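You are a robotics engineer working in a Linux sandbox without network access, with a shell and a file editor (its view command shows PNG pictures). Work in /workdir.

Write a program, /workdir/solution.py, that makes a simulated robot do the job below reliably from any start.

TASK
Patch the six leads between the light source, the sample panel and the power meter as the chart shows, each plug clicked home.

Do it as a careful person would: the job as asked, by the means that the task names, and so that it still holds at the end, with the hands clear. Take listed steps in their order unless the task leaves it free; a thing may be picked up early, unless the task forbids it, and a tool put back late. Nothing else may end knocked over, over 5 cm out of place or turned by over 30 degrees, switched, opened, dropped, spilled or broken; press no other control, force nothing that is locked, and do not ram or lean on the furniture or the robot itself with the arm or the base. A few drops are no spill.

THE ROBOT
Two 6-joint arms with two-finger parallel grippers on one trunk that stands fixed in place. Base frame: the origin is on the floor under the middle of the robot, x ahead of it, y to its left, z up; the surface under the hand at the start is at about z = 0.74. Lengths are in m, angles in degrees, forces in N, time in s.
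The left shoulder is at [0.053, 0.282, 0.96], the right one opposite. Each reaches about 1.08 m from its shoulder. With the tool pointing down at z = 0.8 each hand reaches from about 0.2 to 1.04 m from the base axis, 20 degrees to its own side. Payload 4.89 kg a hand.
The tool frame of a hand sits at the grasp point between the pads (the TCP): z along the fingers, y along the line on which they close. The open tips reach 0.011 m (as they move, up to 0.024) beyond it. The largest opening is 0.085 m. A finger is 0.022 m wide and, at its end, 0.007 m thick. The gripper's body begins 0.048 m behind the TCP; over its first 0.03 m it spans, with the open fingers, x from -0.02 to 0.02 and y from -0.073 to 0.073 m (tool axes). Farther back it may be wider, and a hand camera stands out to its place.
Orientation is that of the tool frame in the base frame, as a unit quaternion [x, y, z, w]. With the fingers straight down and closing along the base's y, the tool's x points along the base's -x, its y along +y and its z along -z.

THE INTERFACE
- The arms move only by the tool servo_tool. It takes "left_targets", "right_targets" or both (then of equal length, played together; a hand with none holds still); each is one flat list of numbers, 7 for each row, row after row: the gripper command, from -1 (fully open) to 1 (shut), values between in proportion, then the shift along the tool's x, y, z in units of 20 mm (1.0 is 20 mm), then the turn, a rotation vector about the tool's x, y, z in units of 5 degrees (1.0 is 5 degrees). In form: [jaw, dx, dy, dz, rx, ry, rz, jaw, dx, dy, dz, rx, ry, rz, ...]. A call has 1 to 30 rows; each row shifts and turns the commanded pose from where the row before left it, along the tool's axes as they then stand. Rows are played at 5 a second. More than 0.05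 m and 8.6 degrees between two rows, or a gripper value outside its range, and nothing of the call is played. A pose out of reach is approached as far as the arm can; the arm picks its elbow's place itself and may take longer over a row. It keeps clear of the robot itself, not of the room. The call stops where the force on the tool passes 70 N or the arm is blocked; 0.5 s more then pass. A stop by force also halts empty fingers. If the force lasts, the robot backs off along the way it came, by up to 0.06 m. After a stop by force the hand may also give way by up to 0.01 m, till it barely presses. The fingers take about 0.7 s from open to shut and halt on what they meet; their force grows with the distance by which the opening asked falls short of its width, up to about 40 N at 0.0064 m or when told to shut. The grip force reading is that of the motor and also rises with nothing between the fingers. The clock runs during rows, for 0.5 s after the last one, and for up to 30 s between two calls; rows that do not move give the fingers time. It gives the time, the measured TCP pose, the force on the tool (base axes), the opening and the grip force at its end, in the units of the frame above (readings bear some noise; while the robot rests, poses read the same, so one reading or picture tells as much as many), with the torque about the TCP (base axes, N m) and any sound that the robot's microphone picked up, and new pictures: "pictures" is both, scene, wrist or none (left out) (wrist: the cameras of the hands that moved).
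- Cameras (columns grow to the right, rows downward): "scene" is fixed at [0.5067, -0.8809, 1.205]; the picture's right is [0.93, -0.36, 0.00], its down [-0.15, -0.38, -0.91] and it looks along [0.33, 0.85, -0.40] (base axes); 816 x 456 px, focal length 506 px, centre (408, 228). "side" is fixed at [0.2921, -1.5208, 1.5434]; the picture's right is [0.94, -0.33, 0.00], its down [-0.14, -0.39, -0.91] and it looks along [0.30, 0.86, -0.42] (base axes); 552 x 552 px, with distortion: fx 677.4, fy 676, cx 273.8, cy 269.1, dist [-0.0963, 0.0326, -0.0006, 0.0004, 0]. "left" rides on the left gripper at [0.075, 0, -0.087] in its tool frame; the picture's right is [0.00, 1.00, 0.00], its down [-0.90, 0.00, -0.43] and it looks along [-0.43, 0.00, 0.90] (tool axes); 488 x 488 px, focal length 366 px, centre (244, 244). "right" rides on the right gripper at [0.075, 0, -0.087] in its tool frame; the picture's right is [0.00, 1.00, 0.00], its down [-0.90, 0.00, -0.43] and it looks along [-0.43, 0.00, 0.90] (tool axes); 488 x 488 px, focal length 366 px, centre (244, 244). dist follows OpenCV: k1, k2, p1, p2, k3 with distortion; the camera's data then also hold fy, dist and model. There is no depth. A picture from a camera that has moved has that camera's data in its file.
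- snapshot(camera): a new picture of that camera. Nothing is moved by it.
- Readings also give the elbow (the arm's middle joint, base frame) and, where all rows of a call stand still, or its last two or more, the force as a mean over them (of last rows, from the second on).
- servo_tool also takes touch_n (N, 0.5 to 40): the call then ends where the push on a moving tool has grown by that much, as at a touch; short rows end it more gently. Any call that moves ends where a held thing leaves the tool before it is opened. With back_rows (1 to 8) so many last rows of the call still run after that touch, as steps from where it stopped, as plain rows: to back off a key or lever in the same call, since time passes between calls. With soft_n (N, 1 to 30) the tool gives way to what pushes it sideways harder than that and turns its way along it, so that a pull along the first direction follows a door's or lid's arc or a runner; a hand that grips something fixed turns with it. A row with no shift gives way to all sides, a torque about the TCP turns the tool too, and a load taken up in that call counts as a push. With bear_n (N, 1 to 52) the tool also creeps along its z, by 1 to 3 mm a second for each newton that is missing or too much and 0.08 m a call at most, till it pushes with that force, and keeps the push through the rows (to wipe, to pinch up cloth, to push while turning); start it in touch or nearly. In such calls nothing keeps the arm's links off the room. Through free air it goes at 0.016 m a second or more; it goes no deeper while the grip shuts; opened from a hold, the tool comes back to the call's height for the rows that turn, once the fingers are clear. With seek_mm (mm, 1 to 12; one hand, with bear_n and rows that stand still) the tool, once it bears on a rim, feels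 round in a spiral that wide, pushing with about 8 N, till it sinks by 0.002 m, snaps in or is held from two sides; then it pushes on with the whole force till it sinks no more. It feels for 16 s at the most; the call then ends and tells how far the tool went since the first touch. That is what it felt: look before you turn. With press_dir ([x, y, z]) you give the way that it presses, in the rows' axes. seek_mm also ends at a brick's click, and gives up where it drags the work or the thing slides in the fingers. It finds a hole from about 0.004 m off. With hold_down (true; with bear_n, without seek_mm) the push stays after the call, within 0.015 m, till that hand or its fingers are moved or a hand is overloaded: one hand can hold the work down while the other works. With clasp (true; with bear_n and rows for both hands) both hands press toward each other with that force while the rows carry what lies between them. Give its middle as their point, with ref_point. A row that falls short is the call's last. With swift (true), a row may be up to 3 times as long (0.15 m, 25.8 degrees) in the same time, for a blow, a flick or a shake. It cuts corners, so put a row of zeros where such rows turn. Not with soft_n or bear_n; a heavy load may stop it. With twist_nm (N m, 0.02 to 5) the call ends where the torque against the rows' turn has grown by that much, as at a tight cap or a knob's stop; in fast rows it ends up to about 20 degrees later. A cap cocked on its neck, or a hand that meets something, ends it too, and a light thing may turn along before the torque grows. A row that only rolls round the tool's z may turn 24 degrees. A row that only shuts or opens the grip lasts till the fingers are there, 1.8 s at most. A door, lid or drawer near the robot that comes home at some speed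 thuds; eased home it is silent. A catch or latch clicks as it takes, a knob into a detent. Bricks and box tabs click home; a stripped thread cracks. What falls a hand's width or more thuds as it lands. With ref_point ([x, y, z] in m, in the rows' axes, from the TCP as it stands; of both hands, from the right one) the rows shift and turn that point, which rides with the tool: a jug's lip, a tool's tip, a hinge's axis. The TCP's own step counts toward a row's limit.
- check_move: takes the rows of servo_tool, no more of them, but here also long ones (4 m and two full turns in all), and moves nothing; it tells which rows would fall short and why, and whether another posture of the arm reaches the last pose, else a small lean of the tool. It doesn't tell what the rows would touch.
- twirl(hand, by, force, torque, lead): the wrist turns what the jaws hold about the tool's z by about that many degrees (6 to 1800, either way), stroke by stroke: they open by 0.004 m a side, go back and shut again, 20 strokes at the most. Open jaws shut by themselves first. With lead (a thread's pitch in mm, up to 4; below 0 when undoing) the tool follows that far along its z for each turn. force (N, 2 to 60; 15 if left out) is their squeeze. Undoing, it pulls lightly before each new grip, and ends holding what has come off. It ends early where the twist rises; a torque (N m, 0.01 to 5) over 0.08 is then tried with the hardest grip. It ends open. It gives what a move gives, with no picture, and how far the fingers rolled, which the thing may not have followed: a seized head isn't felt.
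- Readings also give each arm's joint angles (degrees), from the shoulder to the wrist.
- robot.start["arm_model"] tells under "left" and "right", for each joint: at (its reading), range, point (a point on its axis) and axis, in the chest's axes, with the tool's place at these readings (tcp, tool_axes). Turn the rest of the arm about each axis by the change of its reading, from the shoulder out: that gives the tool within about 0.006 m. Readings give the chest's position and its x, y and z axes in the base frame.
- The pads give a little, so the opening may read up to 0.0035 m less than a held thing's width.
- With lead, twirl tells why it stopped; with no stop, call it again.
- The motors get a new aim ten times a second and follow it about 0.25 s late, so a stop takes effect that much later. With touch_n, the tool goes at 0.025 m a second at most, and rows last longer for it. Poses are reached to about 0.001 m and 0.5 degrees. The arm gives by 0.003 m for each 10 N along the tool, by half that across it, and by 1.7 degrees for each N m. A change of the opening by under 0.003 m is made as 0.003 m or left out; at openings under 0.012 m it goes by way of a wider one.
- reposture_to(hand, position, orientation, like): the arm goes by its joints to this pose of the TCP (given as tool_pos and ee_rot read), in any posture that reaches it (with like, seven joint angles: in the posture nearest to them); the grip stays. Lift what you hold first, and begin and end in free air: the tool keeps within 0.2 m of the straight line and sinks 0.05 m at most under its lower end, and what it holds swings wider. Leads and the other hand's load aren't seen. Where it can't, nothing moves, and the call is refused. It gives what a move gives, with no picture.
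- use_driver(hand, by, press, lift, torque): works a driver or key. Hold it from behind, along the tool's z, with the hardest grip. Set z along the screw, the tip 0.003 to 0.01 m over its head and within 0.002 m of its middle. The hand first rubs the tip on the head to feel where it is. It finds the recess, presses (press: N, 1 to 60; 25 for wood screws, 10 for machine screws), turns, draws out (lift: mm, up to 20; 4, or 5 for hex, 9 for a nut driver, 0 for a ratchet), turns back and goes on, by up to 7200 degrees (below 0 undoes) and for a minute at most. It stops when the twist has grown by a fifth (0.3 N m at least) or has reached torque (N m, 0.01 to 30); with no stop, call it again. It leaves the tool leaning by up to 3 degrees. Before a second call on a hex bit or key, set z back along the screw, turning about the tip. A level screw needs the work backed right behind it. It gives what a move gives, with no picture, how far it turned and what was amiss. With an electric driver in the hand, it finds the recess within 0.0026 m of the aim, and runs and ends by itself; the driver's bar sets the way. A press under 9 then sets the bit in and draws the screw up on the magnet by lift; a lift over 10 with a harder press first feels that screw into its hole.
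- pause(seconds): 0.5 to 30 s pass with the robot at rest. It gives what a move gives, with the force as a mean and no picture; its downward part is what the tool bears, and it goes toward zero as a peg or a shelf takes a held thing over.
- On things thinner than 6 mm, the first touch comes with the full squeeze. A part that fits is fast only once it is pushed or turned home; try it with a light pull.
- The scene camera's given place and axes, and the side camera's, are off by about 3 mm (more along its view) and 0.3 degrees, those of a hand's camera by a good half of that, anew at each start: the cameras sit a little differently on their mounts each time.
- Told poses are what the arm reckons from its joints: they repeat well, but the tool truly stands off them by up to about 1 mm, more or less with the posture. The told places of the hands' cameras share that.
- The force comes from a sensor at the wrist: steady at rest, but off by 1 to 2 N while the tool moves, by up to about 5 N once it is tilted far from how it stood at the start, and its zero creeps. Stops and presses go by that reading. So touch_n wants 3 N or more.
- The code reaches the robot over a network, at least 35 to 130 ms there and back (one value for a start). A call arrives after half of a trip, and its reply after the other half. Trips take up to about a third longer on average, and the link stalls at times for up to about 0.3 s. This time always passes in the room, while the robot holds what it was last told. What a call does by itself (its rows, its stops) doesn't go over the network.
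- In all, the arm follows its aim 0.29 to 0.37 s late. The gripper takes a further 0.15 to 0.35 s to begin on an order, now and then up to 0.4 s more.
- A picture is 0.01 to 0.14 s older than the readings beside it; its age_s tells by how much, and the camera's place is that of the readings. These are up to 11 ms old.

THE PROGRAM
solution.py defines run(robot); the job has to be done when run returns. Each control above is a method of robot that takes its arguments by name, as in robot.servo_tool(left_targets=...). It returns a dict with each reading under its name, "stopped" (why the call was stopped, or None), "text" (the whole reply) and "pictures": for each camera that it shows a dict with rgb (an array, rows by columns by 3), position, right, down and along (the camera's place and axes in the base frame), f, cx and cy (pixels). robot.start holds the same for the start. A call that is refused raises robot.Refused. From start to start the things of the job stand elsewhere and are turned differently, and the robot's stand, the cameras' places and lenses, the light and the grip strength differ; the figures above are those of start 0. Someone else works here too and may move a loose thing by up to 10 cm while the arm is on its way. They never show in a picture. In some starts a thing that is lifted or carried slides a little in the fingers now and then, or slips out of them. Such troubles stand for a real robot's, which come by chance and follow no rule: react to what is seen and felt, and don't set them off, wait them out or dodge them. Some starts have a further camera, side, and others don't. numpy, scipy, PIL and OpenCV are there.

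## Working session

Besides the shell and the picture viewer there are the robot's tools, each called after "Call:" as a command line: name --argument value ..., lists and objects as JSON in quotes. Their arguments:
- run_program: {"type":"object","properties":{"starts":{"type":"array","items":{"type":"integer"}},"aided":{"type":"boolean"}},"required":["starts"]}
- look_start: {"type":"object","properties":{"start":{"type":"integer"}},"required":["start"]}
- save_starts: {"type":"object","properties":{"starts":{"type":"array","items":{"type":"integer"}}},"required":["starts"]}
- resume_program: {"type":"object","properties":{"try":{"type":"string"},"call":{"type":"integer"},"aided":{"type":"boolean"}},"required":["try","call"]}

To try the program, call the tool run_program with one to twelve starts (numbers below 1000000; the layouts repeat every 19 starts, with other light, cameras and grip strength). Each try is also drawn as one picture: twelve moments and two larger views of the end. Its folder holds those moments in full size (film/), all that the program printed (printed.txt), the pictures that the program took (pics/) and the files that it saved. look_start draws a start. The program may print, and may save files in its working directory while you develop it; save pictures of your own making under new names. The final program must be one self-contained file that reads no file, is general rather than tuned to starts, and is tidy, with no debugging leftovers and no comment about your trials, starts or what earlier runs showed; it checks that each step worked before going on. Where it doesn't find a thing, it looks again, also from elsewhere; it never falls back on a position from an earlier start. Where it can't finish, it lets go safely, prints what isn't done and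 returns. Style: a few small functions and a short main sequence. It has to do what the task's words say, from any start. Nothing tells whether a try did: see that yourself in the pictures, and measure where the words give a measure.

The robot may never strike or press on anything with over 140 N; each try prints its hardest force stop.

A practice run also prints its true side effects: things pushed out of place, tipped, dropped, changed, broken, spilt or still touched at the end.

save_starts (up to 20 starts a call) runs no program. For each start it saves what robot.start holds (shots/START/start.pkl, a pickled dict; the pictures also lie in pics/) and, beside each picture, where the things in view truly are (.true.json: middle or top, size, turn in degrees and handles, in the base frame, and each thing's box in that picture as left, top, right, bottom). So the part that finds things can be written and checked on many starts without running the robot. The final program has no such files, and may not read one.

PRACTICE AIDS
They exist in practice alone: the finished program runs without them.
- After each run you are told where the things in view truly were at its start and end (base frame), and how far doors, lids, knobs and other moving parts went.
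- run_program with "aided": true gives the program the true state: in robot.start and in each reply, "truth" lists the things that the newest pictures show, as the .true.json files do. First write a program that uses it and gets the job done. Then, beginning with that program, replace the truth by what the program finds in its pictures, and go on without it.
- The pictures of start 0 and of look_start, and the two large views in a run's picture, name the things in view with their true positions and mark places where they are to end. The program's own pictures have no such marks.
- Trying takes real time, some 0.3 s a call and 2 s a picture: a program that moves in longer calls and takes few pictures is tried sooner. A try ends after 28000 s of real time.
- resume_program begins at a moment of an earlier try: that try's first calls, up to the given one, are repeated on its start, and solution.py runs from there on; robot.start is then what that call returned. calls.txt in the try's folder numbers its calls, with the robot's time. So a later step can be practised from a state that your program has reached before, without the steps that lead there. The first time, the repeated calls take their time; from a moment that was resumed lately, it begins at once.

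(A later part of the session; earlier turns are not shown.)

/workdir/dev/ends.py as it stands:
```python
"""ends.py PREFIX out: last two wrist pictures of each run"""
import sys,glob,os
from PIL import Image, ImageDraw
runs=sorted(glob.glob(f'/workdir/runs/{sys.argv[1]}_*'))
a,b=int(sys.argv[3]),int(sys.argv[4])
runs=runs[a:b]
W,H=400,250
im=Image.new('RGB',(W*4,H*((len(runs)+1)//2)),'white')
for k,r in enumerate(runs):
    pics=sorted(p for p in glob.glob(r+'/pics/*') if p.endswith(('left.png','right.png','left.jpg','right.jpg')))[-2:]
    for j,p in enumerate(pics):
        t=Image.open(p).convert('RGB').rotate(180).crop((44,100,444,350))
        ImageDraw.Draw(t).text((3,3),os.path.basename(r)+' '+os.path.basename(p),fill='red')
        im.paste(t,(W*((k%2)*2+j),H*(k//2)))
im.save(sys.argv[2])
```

Call:
run_program --starts '[400,401,404,405,406,408,409,411,412,413,414,415]'

```text
start 400: the program ran to its end; ended at 1417 s after 482 calls; force stops 0; side effects: none; picture: runs/061_start400/film.png
truly, at the start (base frame, m): yellow test lead middle [0.677, 0.296, 0.742]; yellow test plug middle [0.627, 0.096, 0.745], turned 172.0 degrees; yellow test plug middle [0.672, 0.165, 0.745], turned 173.0 degrees; orange test lead middle [0.705, -0.241, 0.744]; orange test plug middle [0.781, -0.069, 0.745], turned -28.0 degrees; orange test plug middle [0.779, -0.141, 0.745], turned -28.0 degrees; purple test lead middle [0.796, 0.255, 0.742]; purple test plug middle [0.782, 0.058, 0.745], turned 180.0 degrees; purple test plug middle [0.814, 0.123, 0.745], turned 180.0 degrees; green test lead middle [0.729, -0.324, 0.742]; green test plug middle [0.672, -0.133, 0.745], turned 12.0 degrees; green test plug middle [0.717, -0.19, 0.745],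 turned 12.0 degrees; red test lead middle [0.69, 0.232, 0.743]; red test plug middle [0.702, 0.039, 0.745], turned -171.0 degrees; red test plug middle [0.726, 0.095, 0.745], turned -172.0 degrees; blue test lead middle [0.69, -0.427, 0.742]
truly, at the end (base frame, m): yellow test lead middle [0.774, 0.035, 0.759]; yellow test plug middle [0.835, -0.029, 0.786], turned -89.0 degrees; yellow test plug middle [0.835, 0.256, 0.786], turned -91.0 degrees; orange test lead middle [0.731, 0.088, 0.768]; orange test plug middle [0.836, 0.212, 0.786], turned -90.0 degrees; orange test plug middle [0.836, 0.06, 0.786], turned -90.0 degrees; purple test lead middle [0.727, 0.041, 0.755]; purple test plug middle [0.835, -0.117, 0.786], turned -89.0 degrees; purple test plug middle [0.835, 0.168, 0.786], turned -92.0 degrees; green test lead middle [0.722, -0.167, 0.757]; green test plug middle [0.836, 0.016, 0.786], turned -90.0 degrees; green test plug middle [0.835, -0.312, 0.786], turned -90.0 degrees; red test lead middle [0.762, -0.138, 0.769]; red test plug middle [0.835, -0.072, 0.786], turned -90.0 degrees; red test plug middle [0.835, -0.356, 0.785], turned -90.0 degrees; blue test lead middle [0.687, -0.267, 0.751]
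Freeing the right hand: stopped in row 1 (right hand): the force on the tool changed by as much as was asked; the commanded pose now lies on the row's line, as far along as the tool got
All six leads are patched.

start 401: the program ran to its end; ended at 1075 s after 335 calls; force stops 0; side effects: none; picture: runs/061_start401/film.png
truly, at the start (base frame, m): yellow test lead middle [0.661, 0.163, 0.742]; yellow test plug middle [0.623, -0.035, 0.745], turned 173.0 degrees; yellow test plug middle [0.663, 0.026, 0.745], turned 173.0 degrees; orange test lead middle [0.774, -0.4, 0.742]; orange test plug middle [0.821, -0.211, 0.745], turned -35.0 degrees; orange test plug middle [0.811, -0.283, 0.745], turned -35.0 degrees; purple test lead middle [0.77, 0.08, 0.742]; purple test plug middle [0.732, -0.113, 0.745], turned 174.0 degrees; purple test plug middle [0.771, -0.052, 0.745], turned 174.0 degrees; green test lead middle [0.667, -0.464, 0.742]; green test plug middle [0.711, -0.27, 0.745], turned -17.0 degrees; green test plug middle [0.723, -0.341, 0.745], turned -17.0 degrees; red test lead middle [0.732, 0.24, 0.742]; red test plug middle [0.718, 0.041, 0.745], turned -180.0 degrees; red test plug middle [0.75, 0.106, 0.745], turned -180.0 degrees; blue test lead middle [0.63, -0.381, 0.742]
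truly, at the end (base frame, m): yellow test lead middle [0.693, 0.052, 0.754]; yellow test plug middle [0.836, -0.078, 0.786], turned -90.0 degrees; yellow test plug middle [0.836, 0.206, 0.786], turned -90.0 degrees; orange test lead middle [0.749, -0.013, 0.764]; orange test plug middle [0.836, 0.162, 0.786], turned -90.0 degrees; orange test plug middle [0.836, 0.01, 0.786], turned -90.0 degrees; purple test lead middle [0.791, -0.009, 0.762]; purple test plug middle [0.836, -0.166, 0.786], turned -90.0 degrees; purple test plug middle [0.836, 0.118, 0.786], turned -90.0 degrees; green test lead middle [0.7, -0.216, 0.754]; green test plug middle [0.836, -0.034, 0.786], turned -90.0 degrees; green test plug middle [0.836, -0.362, 0.786], turned -90.0 degrees; red test lead middle [0.714, -0.209, 0.758]; red test plug middle [0.836, -0.406, 0.786], turned -90.0 degrees; red test plug middle [0.836, -0.122, 0.786], turned -90.0 degrees; blue test lead middle [0.678, -0.274, 0.752]
All six leads are patched.

start 404: the program ran to its end; ended at 1224 s after 401 calls; force stops 0; side effects: none; picture: runs/061_start404/film.png
truly, at the start (base frame, m): yellow test lead middle [0.669, 0.296, 0.743]; yellow test plug middle [0.646, 0.096, 0.745], turned 177.0 degrees; yellow test plug middle [0.682, 0.159, 0.745], turned 176.0 degrees; orange test lead middle [0.705, -0.352, 0.743]; orange test plug middle [0.796, -0.178, 0.745], turned -31.0 degrees; orange test plug middle [0.791, -0.249, 0.745], turned -32.0 degrees; purple test lead middle [0.767, 0.179, 0.742]; purple test plug middle [0.742, -0.017, 0.745], turned -177.0 degrees; purple test plug middle [0.771, 0.049, 0.745], turned -177.0 degrees; green test lead middle [0.741, -0.226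, 0.744]; green test plug middle [0.645, -0.057, 0.745], turned 26.0 degrees; green test plug middle [0.702, -0.102, 0.745], turned 26.0 degrees; red test lead middle [0.699, 0.214, 0.742]; red test plug middle [0.708, 0.015, 0.745], turned -173.0 degrees; red test plug middle [0.733, 0.084, 0.745], turned -173.0 degrees; blue test lead middle [0.619, -0.381, 0.742]
truly, at the end (base frame, m): yellow test lead middle [0.689, 0.124, 0.756]; yellow test plug middle [0.836, -0.029, 0.786], turned -90.0 degrees; yellow test plug middle [0.836, 0.256, 0.786], turned -90.0 degrees; orange test lead middle [0.733, 0.068, 0.753]; orange test plug middle [0.835, 0.06, 0.786], turned -91.0 degrees; orange test plug middle [0.836, 0.212, 0.786], turned -90.0 degrees; purple test lead middle [0.777, 0.057, 0.757]; purple test plug middle [0.836, -0.116, 0.786], turned -90.0 degrees; purple test plug middle [0.836, 0.167, 0.786], turned -90.0 degrees; green test lead middle [0.759, -0.182, 0.771]; green test plug middle [0.836, 0.016, 0.786], turned -90.0 degrees; green test plug middle [0.835, -0.312, 0.786], turned -90.0 degrees; red test lead middle [0.733, -0.148, 0.759]; red test plug middle [0.835, -0.356, 0.786], turned -90.0 degrees; red test plug middle [0.836, -0.072, 0.786], turned -90.0 degrees; blue test lead middle [0.718, -0.268, 0.751]
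All six leads are patched.

start 405: the program ran to its end; ended at 1013 s after 338 calls; force stops 0; side effects: none; picture: runs/061_start405/film.png
truly, at the start (base frame, m): yellow test lead middle [0.687, 0.117, 0.742]; yellow test plug middle [0.664, -0.083, 0.745], turned 178.0 degrees; yellow test plug middle [0.699, -0.019, 0.745], turned 178.0 degrees; orange test lead middle [0.801, -0.39, 0.742]; orange test plug middle [0.782, -0.193, 0.745], turned 1.0 degrees; orange test plug middle [0.816, -0.258, 0.745], turned 1.0 degrees; purple test lead middle [0.827, 0.127, 0.742]; purple test plug middle [0.817, -0.07, 0.745], turned -179.0 degrees; purple test plug middle [0.848, -0.004, 0.745], turned -179.0 degrees; green test lead middle [0.737, -0.417, 0.742]; green test plug middle [0.7, -0.221, 0.745], turned -5.0 degrees; green test plug middle [0.726, -0.289, 0.745], turned -5.0 degrees; red test lead middle [0.799, 0.016, 0.744]; red test plug middle [0.826, -0.167, 0.745], turned 173.0 degrees; red test plug middle [0.866, -0.106, 0.745], turned 173.0 degrees; blue test lead middle [0.683, -0.544, 0.742]
truly, at the end (base frame, m): yellow test lead middle [0.735, -0.034, 0.756]; yellow test plug middle [0.886, -0.178, 0.786], turned -90.0 degrees; yellow test plug middle [0.886, 0.105, 0.786], turned -90.0 degrees; orange test lead middle [0.772, -0.1, 0.756]; orange test plug middle [0.885, 0.061, 0.786], turned -90.0 degrees; orange test plug middle [0.886, -0.09, 0.786], turned -90.0 degrees; purple test lead middle [0.756, -0.087, 0.753]; purple test plug middle [0.885, -0.266, 0.786], turned -90.0 degrees; purple test plug middle [0.886, 0.017, 0.786], turned -90.0 degrees; green test lead middle [0.751, -0.314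, 0.755]; green test plug middle [0.885, -0.134, 0.786], turned -90.0 degrees; green test plug middle [0.885, -0.462, 0.786], turned -90.0 degrees; red test lead middle [0.83, -0.315, 0.757]; red test plug middle [0.885, -0.222, 0.786], turned -90.0 degrees; red test plug middle [0.885, -0.506, 0.786], turned -90.0 degrees; blue test lead middle [0.744, -0.428, 0.753]
All six leads are patched.

start 406: the program ran to its end; ended at 1017 s after 319 calls; force stops 0; side effects: none; picture: runs/061_start406/film.png
truly, at the start (base frame, m): yellow test lead middle [0.641, 0.339, 0.742]; yellow test plug middle [0.627, 0.138, 0.745], turned 180.0 degrees; yellow test plug middle [0.659, 0.203, 0.745], turned 180.0 degrees; orange test lead middle [0.809, -0.27, 0.742]; orange test plug middle [0.784, -0.074, 0.745], turned 3.0 degrees; orange test plug middle [0.82, -0.137, 0.745], turned 3.0 degrees; purple test lead middle [0.802, 0.227, 0.742]; purple test plug middle [0.76, 0.04, 0.745], turned 164.0 degrees; purple test plug middle [0.809, 0.094, 0.745], turned 164.0 degrees; green test lead middle [0.726, -0.233, 0.742]; green test plug middle [0.682, -0.038, 0.745], turned 9.0 degrees; green test plug middle [0.724, -0.098, 0.745], turned 9.0 degrees; red test lead middle [0.738, 0.305, 0.742]; red test plug middle [0.709, 0.108, 0.745], turned 176.0 degrees; red test plug middle [0.746, 0.171, 0.745], turned 176.0 degrees; blue test lead middle [0.598, -0.347, 0.738]
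truly, at the end (base frame, m): yellow test lead middle [0.688, 0.174, 0.754]; yellow test plug middle [0.835, 0.022, 0.786], turned -90.0 degrees; yellow test plug middle [0.836, 0.305, 0.786], turned -90.0 degrees; orange test lead middle [0.782, 0.111, 0.755]; orange test plug middle [0.836, 0.11, 0.786], turned -90.0 degrees; orange test plug middle [0.836, 0.261, 0.786], turned -90.0 degrees; purple test lead middle [0.777, 0.127, 0.753]; purple test plug middle [0.836, -0.066, 0.786], turned -90.0 degrees; purple test plug middle [0.836, 0.218, 0.785], turned -90.0 degrees; green test lead middle [0.703, -0.11, 0.756]; green test plug middle [0.836, 0.066, 0.786], turned -90.0 degrees; green test plug middle [0.835, -0.262, 0.786], turned -90.0 degrees; red test lead middle [0.69, -0.147, 0.756]; red test plug middle [0.835, -0.306, 0.786], turned -90.0 degrees; red test plug middle [0.836, -0.023, 0.786], turned -90.0 degrees; blue test lead middle [0.69, -0.222, 0.754]
All six leads are patched.

start 408: the program ran to its end; ended at 896 s after 286 calls; force stops 0; side effects: none; picture: runs/061_start408/film.png
truly, at the start (base frame, m): yellow test lead middle [0.591, -0.071, 0.689]; yellow test plug middle [0.621, -0.19, 0.745], turned 172.0 degrees; yellow test plug middle [0.661, -0.13, 0.745], turned 172.0 degrees; orange test lead middle [0.703, -0.527, 0.743]; orange test plug middle [0.777, -0.345, 0.745], turned -27.0 degrees; orange test plug middle [0.776, -0.415, 0.745], turned -27.0 degrees; purple test lead middle [0.684, 0.11, 0.743]; purple test plug middle [0.792, -0.054, 0.745], turned -144.0 degrees; purple test plug middle [0.78, 0.016, 0.745], turned -147.0 degrees; green test lead middle [0.771, -0.379,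 0.742]; green test plug middle [0.773, -0.183, 0.745], turned -3.0 degrees; green test plug middle [0.802, -0.25, 0.745], turned -3.0 degrees; red test lead middle [0.716, 0.144, 0.742]; red test plug middle [0.67, -0.051, 0.745], turned 171.0 degrees; red test plug middle [0.711, 0.011, 0.745], turned 175.0 degrees; blue test lead middle [0.657, -0.56, 0.743]
truly, at the end (base frame, m): yellow test lead middle [0.738, -0.108, 0.765]; yellow test plug middle [0.836, -0.178, 0.786], turned -90.0 degrees; yellow test plug middle [0.836, 0.106, 0.786], turned -90.0 degrees; orange test lead middle [0.763, -0.119, 0.767]; orange test plug middle [0.836, 0.062, 0.786], turned -89.0 degrees; orange test plug middle [0.836, -0.09, 0.786], turned -90.0 degrees; purple test lead middle [0.718, -0.071, 0.755]; purple test plug middle [0.835, -0.266, 0.786], turned -91.0 degrees; purple test plug middle [0.836, 0.018, 0.786], turned -90.0 degrees; green test lead middle [0.727, -0.343, 0.754]; green test plug middle [0.836, -0.134, 0.786], turned -90.0 degrees; green test plug middle [0.836, -0.462, 0.786], turned -90.0 degrees; red test lead middle [0.73, -0.32, 0.774]; red test plug middle [0.836, -0.506, 0.786], turned -90.0 degrees; red test plug middle [0.836, -0.222, 0.786], turned -90.0 degrees; blue test lead middle [0.786, -0.298, 0.755]
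All six leads are patched.

start 409: the program ran to its end; ended at 962 s after 321 calls; force stops 0; side effects: none; picture: runs/061_start409/film.png
truly, at the start (base frame, m): yellow test lead middle [0.626, 0.14, 0.742]; yellow test plug middle [0.613, -0.061, 0.745], turned -180.0 degrees; yellow test plug middle [0.645, 0.004, 0.745], turned -180.0 degrees; orange test lead middle [0.708, -0.379, 0.742]; orange test plug middle [0.763, -0.195, 0.745], turned -18.0 degrees; orange test plug middle [0.774, -0.259, 0.745], turned -21.0 degrees; purple test lead middle [0.765, 0.103, 0.742]; purple test plug middle [0.808, -0.09, 0.745], turned -164.0 degrees; purple test plug middle [0.82, -0.019, 0.745], turned -164.0 degrees; green test lead middle [0.626, -0.289, 0.742]; green test plug middle [0.655, -0.092, 0.745], turned -12.0 degrees; green test plug middle [0.672, -0.162, 0.745], turned -12.0 degrees; red test lead middle [0.696, 0.189, 0.742]; red test plug middle [0.726, -0.008, 0.745], turned -167.0 degrees; red test plug middle [0.743, 0.062, 0.745], turned -167.0 degrees; blue test lead middle [0.663, -0.462, 0.742]
truly, at the end (base frame, m): yellow test lead middle [0.687, 0.065, 0.755]; yellow test plug middle [0.835, -0.078, 0.786], turned -90.0 degrees; yellow test plug middle [0.836, 0.205, 0.786], turned -90.0 degrees; orange test lead middle [0.694, 0.037, 0.756]; orange test plug middle [0.836, 0.161, 0.786], turned -90.0 degrees; orange test plug middle [0.836, 0.01, 0.786], turned -90.0 degrees; purple test lead middle [0.726, -0.033, 0.759]; purple test plug middle [0.835, -0.166, 0.786], turned -90.0 degrees; purple test plug middle [0.836, 0.117, 0.786], turned -89.0 degrees; green test lead middle [0.701,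 -0.214, 0.755]; green test plug middle [0.835, -0.034, 0.786], turned -90.0 degrees; green test plug middle [0.835, -0.362, 0.786], turned -92.0 degrees; red test lead middle [0.757, -0.179, 0.773]; red test plug middle [0.835, -0.406, 0.786], turned -90.0 degrees; red test plug middle [0.835, -0.122, 0.786], turned -90.0 degrees; blue test lead middle [0.699, -0.334, 0.753]
All six leads are patched.

start 411: the program ran to its end; ended at 1139 s after 372 calls; force stops 0; side effects: none; picture: runs/061_start411/film.png
truly, at the start (base frame, m): yellow test lead middle [0.625, 0.041, 0.692]; yellow test plug middle [0.688, -0.123, 0.745], turned -162.0 degrees; yellow test plug middle [0.694, -0.051, 0.745], turned -147.0 degrees; orange test lead middle [0.864, -0.423, 0.742]; orange test plug middle [0.846, -0.226, 0.745], turned 1.0 degrees; orange test plug middle [0.879, -0.29, 0.745], turned 1.0 degrees; purple test lead middle [0.833, 0.047, 0.742]; purple test plug middle [0.75, -0.132, 0.745], turned 159.0 degrees; purple test plug middle [0.803, -0.082, 0.745], turned 159.0 degrees; green test lead middle [0.7, -0.434, 0.742]; green test plug middle [0.757, -0.244, 0.745], turned -22.0 degrees; green test plug middle [0.764, -0.315, 0.745], turned -22.0 degrees; red test lead middle [0.697, 0.194, 0.742]; red test plug middle [0.777, 0.012, 0.745], turned -153.0 degrees; red test plug middle [0.775, 0.084, 0.745], turned -152.0 degrees; blue test lead middle [0.644, -0.45, 0.738]
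truly, at the end (base frame, m): yellow test lead middle [0.747, 0.012, 0.753]; yellow test plug middle [0.885, -0.128, 0.785], turned -91.0 degrees; yellow test plug middle [0.886, 0.155, 0.786], turned -89.0 degrees; orange test lead middle [0.797, -0.05, 0.759]; orange test plug middle [0.885, 0.111, 0.786], turned -89.0 degrees; orange test plug middle [0.886, -0.04, 0.786], turned -90.0 degrees; purple test lead middle [0.753, -0.058, 0.756]; purple test plug middle [0.885, -0.217, 0.786], turned -90.0 degrees; purple test plug middle [0.886, 0.067, 0.786], turned -89.0 degrees; green test lead middle [0.751, -0.264, 0.756]; green test plug middle [0.886, -0.084, 0.786], turned -90.0 degrees; green test plug middle [0.885, -0.412, 0.786], turned -91.0 degrees; red test lead middle [0.739, -0.316, 0.754]; red test plug middle [0.885, -0.457, 0.786], turned -90.0 degrees; red test plug middle [0.885, -0.173, 0.786], turned -90.0 degrees; blue test lead middle [0.751, -0.327, 0.753]
All six leads are patched.

start 412: the program ran to its end; ended at 1036 s after 356 calls; force stops 0; side effects: none; picture: runs/061_start412/film.png
truly, at the start (base frame, m): yellow test lead middle [0.662, 0.134, 0.742]; yellow test plug middle [0.679, -0.067, 0.745], turned -171.0 degrees; yellow test plug middle [0.701, 0.002, 0.745], turned -171.0 degrees; orange test lead middle [0.777, -0.369, 0.742]; orange test plug middle [0.854, -0.188, 0.745], turned -27.0 degrees; orange test plug middle [0.854, -0.259, 0.745], turned -27.0 degrees; purple test lead middle [0.805, 0.166, 0.743]; purple test plug middle [0.86, -0.025, 0.745], turned -159.0 degrees; purple test plug middle [0.866, 0.05, 0.745], turned -163.0 degrees; green test lead middle [0.763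, -0.354, 0.743]; green test plug middle [0.72, -0.156, 0.745], turned 9.0 degrees; green test plug middle [0.757, -0.227, 0.745], turned -6.0 degrees; red test lead middle [0.788, 0.226, 0.742]; red test plug middle [0.759, 0.025, 0.745], turned -179.0 degrees; red test plug middle [0.795, 0.096, 0.745], turned 178.0 degrees; blue test lead middle [0.682, -0.403, 0.742]
truly, at the end (base frame, m): yellow test lead middle [0.74, 0.0, 0.755]; yellow test plug middle [0.885, -0.128, 0.786], turned -90.0 degrees; yellow test plug middle [0.886, 0.155, 0.786], turned -90.0 degrees; orange test lead middle [0.811, -0.061, 0.759]; orange test plug middle [0.885, 0.111, 0.786], turned -89.0 degrees; orange test plug middle [0.885, -0.04, 0.786], turned -90.0 degrees; purple test lead middle [0.765, -0.033, 0.754]; purple test plug middle [0.885, -0.216, 0.786], turned -90.0 degrees; purple test plug middle [0.885, 0.068, 0.786], turned -91.0 degrees; green test lead middle [0.803, -0.203, 0.758]; green test plug middle [0.885, -0.412, 0.786], turned -91.0 degrees; green test plug middle [0.886, -0.084, 0.786], turned -90.0 degrees; red test lead middle [0.755, -0.265, 0.756]; red test plug middle [0.885, -0.456, 0.786], turned -91.0 degrees; red test plug middle [0.885, -0.172, 0.786], turned -90.0 degrees; blue test lead middle [0.744, -0.377, 0.752]
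All six leads are patched.

start 413: the program ran to its end; ended at 1096 s after 354 calls; force stops 0; side effects: none; picture: runs/061_start413/film.png
truly, at the start (base frame, m): yellow test lead middle [0.786, 0.049, 0.743]; yellow test plug middle [0.702, -0.121, 0.745], turned 145.0 degrees; yellow test plug middle [0.765, -0.085, 0.745], turned 145.0 degrees; orange test lead middle [0.815, -0.407, 0.742]; orange test plug middle [0.774, -0.214, 0.745], turned 8.0 degrees; orange test plug middle [0.814, -0.274, 0.745], turned 8.0 degrees; purple test lead middle [0.783, 0.259, 0.742]; purple test plug middle [0.772, 0.062, 0.745], turned -179.0 degrees; purple test plug middle [0.803, 0.127, 0.745], turned -179.0 degrees; green test lead middle [0.671, -0.431, 0.742]; green test plug middle [0.709, -0.241, 0.745], turned -4.0 degrees; green test plug middle [0.723, -0.302, 0.745], turned -16.0 degrees; red test lead middle [0.676, 0.17, 0.742]; red test plug middle [0.67, -0.03, 0.745], turned -177.0 degrees; red test plug middle [0.699, 0.037, 0.745], turned -177.0 degrees; blue test lead middle [0.637, -0.382, 0.742]
truly, at the end (base frame, m): yellow test lead middle [0.752, 0.084, 0.755]; yellow test plug middle [0.836, 0.205, 0.786], turned -90.0 degrees; yellow test plug middle [0.836, -0.078, 0.786], turned -90.0 degrees; orange test lead middle [0.741, -0.008, 0.758]; orange test plug middle [0.836, 0.161, 0.786], turned -90.0 degrees; orange test plug middle [0.836, 0.01, 0.786], turned -90.0 degrees; purple test lead middle [0.726, -0.006, 0.752]; purple test plug middle [0.835, -0.166, 0.786], turned -91.0 degrees; purple test plug middle [0.836, 0.117, 0.786], turned -90.0 degrees; green test lead middle [0.74, -0.227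, 0.758]; green test plug middle [0.835, -0.034, 0.786], turned -90.0 degrees; green test plug middle [0.835, -0.363, 0.786], turned -90.0 degrees; red test lead middle [0.692, -0.244, 0.752]; red test plug middle [0.835, -0.406, 0.786], turned -90.0 degrees; red test plug middle [0.836, -0.122, 0.786], turned -90.0 degrees; blue test lead middle [0.743, -0.272, 0.779]
All six leads are patched.

start 414: the program ran to its end; ended at 1014 s after 328 calls; force stops 0; side effects: none; picture: runs/061_start414/film.png
truly, at the start (base frame, m): yellow test lead middle [0.62, 0.287, 0.742]; yellow test plug middle [0.654, 0.088, 0.745], turned -166.0 degrees; yellow test plug middle [0.669, 0.159, 0.745], turned -166.0 degrees; orange test lead middle [0.794, -0.244, 0.742]; orange test plug middle [0.765, -0.056, 0.745], turned 17.0 degrees; orange test plug middle [0.815, -0.109, 0.745], turned 17.0 degrees; purple test lead middle [0.789, 0.308, 0.742]; purple test plug middle [0.797, 0.111, 0.745], turned -174.0 degrees; purple test plug middle [0.821, 0.179, 0.745], turned -174.0 degrees; green test lead middle [0.608, -0.229, 0.739]; green test plug middle [0.686, -0.046, 0.745], turned -27.0 degrees; green test plug middle [0.685, -0.118, 0.745], turned -27.0 degrees; red test lead middle [0.704, 0.231, 0.742]; red test plug middle [0.699, 0.032, 0.745], turned -177.0 degrees; red test plug middle [0.728, 0.098, 0.745], turned -177.0 degrees; blue test lead middle [0.604, -0.394, 0.741]
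truly, at the end (base frame, m): yellow test lead middle [0.686, 0.114, 0.755]; yellow test plug middle [0.835, -0.028, 0.786], turned -91.0 degrees; yellow test plug middle [0.836, 0.255, 0.786], turned -90.0 degrees; orange test lead middle [0.731, 0.045, 0.758]; orange test plug middle [0.836, 0.211, 0.786], turned -89.0 degrees; orange test plug middle [0.836, 0.06, 0.786], turned -90.0 degrees; purple test lead middle [0.708, 0.04, 0.753]; purple test plug middle [0.835, -0.116, 0.786], turned -90.0 degrees; purple test plug middle [0.836, 0.167, 0.786], turned -90.0 degrees; green test lead middle [0.698, -0.16, 0.756]; green test plug middle [0.836, 0.016, 0.786], turned -90.0 degrees; green test plug middle [0.835, -0.312, 0.786], turned -90.0 degrees; red test lead middle [0.738, -0.135, 0.766]; red test plug middle [0.835, -0.356, 0.786], turned -90.0 degrees; red test plug middle [0.835, -0.072, 0.786], turned -90.0 degrees; blue test lead middle [0.694, -0.278, 0.754]
All six leads are patched.

start 415: the program ran to its end; ended at 1170 s after 391 calls; force stops 0; side effects: none; picture: runs/061_start415/film.png
truly, at the start (base frame, m): yellow test lead middle [0.624, 0.165, 0.686]; yellow test plug middle [0.686, 0.007, 0.745], turned -162.0 degrees; yellow test plug middle [0.69, 0.079, 0.746], turned -145.0 degrees; orange test lead middle [0.84, -0.332, 0.742]; orange test plug middle [0.783, -0.151, 0.745], turned 27.0 degrees; orange test plug middle [0.841, -0.194, 0.745], turned 27.0 degrees; purple test lead middle [0.786, 0.183, 0.743]; purple test plug middle [0.828, -0.011, 0.745], turned -167.0 degrees; purple test plug middle [0.841, 0.065, 0.745], turned -170.0 degrees; green test lead middle [0.703, -0.432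, 0.742]; green test plug middle [0.77, -0.244, 0.745], turned -24.0 degrees; green test plug middle [0.773, -0.317, 0.745], turned -24.0 degrees; red test lead middle [0.786, 0.151, 0.743]; red test plug middle [0.743, -0.045, 0.745], turned 173.0 degrees; red test plug middle [0.786, 0.017, 0.745], turned 168.0 degrees; blue test lead middle [0.615, -0.353, 0.662]
truly, at the end (base frame, m): yellow test lead middle [0.742, 0.035, 0.755]; yellow test plug middle [0.885, -0.128, 0.786], turned -90.0 degrees; yellow test plug middle [0.886, 0.155, 0.786], turned -90.0 degrees; orange test lead middle [0.761, -0.035, 0.76]; orange test plug middle [0.885, 0.111, 0.786], turned -90.0 degrees; orange test plug middle [0.886, -0.04, 0.786], turned -90.0 degrees; purple test lead middle [0.763, -0.068, 0.761]; purple test plug middle [0.885, -0.217, 0.786], turned -89.0 degrees; purple test plug middle [0.886, 0.067, 0.786], turned -90.0 degrees; green test lead middle [0.758, -0.251, 0.757]; green test plug middle [0.885, -0.084, 0.786], turned -90.0 degrees; green test plug middle [0.885, -0.412, 0.786], turned -90.0 degrees; red test lead middle [0.804, -0.227, 0.77]; red test plug middle [0.885, -0.456, 0.785], turned -90.0 degrees; red test plug middle [0.885, -0.171, 0.786], turned -92.0 degrees; blue test lead middle [0.728, -0.343, 0.753]
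All six leads are patched.
```

```bash
cd /workdir; md5sum solution.py; ls runs | grep ^061; python3 dev/ends.py 061 dev/a.png 0 6; python3 dev/ends.py 061 dev/b.png 6 12; python3 dev/t30.py; for r in runs/061_*; do echo $r; cat $r/printed.txt | cut -c1-160; done
```

```text
aee3d655b43478c78366c9e4e2195039  solution.py
061_start400
061_start401
061_start404
061_start405
061_start406
061_start408
061_start409
061_start411
061_start412
061_start413
061_start414
061_start415
060_start392  0.03 -0.13  0.04  0.22  0.48  0.16  0.00 -0.11 -0.13  0.43  0.28  0.19
060_start393 -0.34 -0.22  0.06 -0.22 -0.25 -0.33 -0.29 -0.38 -0.07  0.16  0.15 -0.02
060_start394  0.13 -0.35  0.37 -0.26  0.46 -0.31  0.15  0.16  0.30 -0.39 -0.26  0.03
060_start395 -0.30 -0.15  0.46 -0.29  0.19  0.39  0.05  0.56 -0.07 -0.13 -0.23 -0.17
060_start396 -0.07 -0.37  0.10 -0.82 -0.14 -0.66  0.06 -0.21 -0.32  0.32  0.31 -0.34
060_start397  0.26 -0.22  0.14 -0.89 -0.72 -0.59 -0.67 -0.42 -0.73 -0.04 -0.03 -0.36
060_start398  0.08  0.04  0.34  0.04 -0.04  0.27 -0.29  0.14  0.18 -0.30 -0.52 -0.57
060_start399  0.00  0.14  0.43 -0.20 -0.09  0.19  0.00  0.40  0.06  0.51  0.50  0.19
060_start402  0.00 -0.01  0.45 -0.01  0.32  0.10 -0.27  0.28  0.27  0.57 -0.08  0.22
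060_start403 -0.43 -0.49 -0.27 -0.34  0.21  0.18  0.17  0.29 -0.10  0.31  0.09  0.42
060_start407 -0.07 -0.03  0.12  0.05  0.14  0.48 -0.49 -0.51 -0.21 -0.41 -0.27 -0.70
060_start410  0.22  0.50  0.58 -0.09 -0.02 -0.11 -0.22  0.26 -0.28  0.06 -0.06  0.27
061_start400  0.19 -0.05  0.64  0.09  0.33  0.55 -0.27  0.19  0.22  0.35  0.30  0.09
061_start401 -0.08 -0.37 -0.43 -0.30 -0.06 -0.15 -0.20 -0.29  0.12  0.58 -0.05 -0.35
061_start404 -0.22 -0.24 -0.36  0.13 -0.32 -0.55 -0.55 -0.37 -0.23 -0.07 -0.15 -0.14
061_start405 -0.33 -0.34 -0.20  0.15  0.19 -0.46 -0.14 -0.39 -0.45  0.11 -0.34 -0.64
061_start406  0.04  0.12  0.56  0.06  0.29  0.25  0.10  0.39  0.24  0.46  0.06 -0.16
061_start408 -0.02 -0.11  0.22 -0.13  0.27  0.21 -0.42 -0.17 -0.27  0.30 -0.14 -0.51
061_start409 -0.03 -0.03  0.15  0.20  0.24  0.27  0.01  0.05  0.08  0.26  0.20  0.26
061_start411  0.09  0.23  0.10  0.10  0.37  0.64  0.12  0.06  0.14  0.05  0.05 -0.04
061_start412 -0.21 -0.26  0.53  0.39 -0.10 -0.29  0.10  0.12 -0.04  0.61  0.28 -0.03
061_start413 -0.44 -0.22  0.09  0.00  0.11 -0.55 -0.64  0.14 -0.08 -0.22  0.12 -0.16
061_start414 -0.01 -0.11 -0.06  0.10  0.02  0.20 -0.58 -0.39 -0.62  0.31 -0.18 -0.43
061_start415 -0.44 -0.33 -0.19 -0.30  0.16 -0.41  0.33  0.59  0.02  0.41  0.29  0.52
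median       -0.02 -0.14  0.13 -0.01  0.15  0.13 -0.17  0.09 -0.07  0.28  0.01 -0.09
std           0.21  0.22  0.30  0.30  0.27  0.38  0.28  0.32  0.27  0.30  0.24  0.33
runs/061_start400
Freeing the right hand: stopped in row 1 (right hand): the force on the tool changed by as much as was asked; the commanded pose now lies on the row's line, as 
All six leads are patched.
runs/061_start401
All six leads are patched.
runs/061_start404
All six leads are patched.
runs/061_start405
All six leads are patched.
runs/061_start406
All six leads are patched.
runs/061_start408
All six leads are patched.
runs/061_start409
All six leads are patched.
runs/061_start411
All six leads are patched.
runs/061_start412
All six leads are patched.
runs/061_start413
All six leads are patched.
runs/061_start414
All six leads are patched.
runs/061_start415
All six leads are patched.
```

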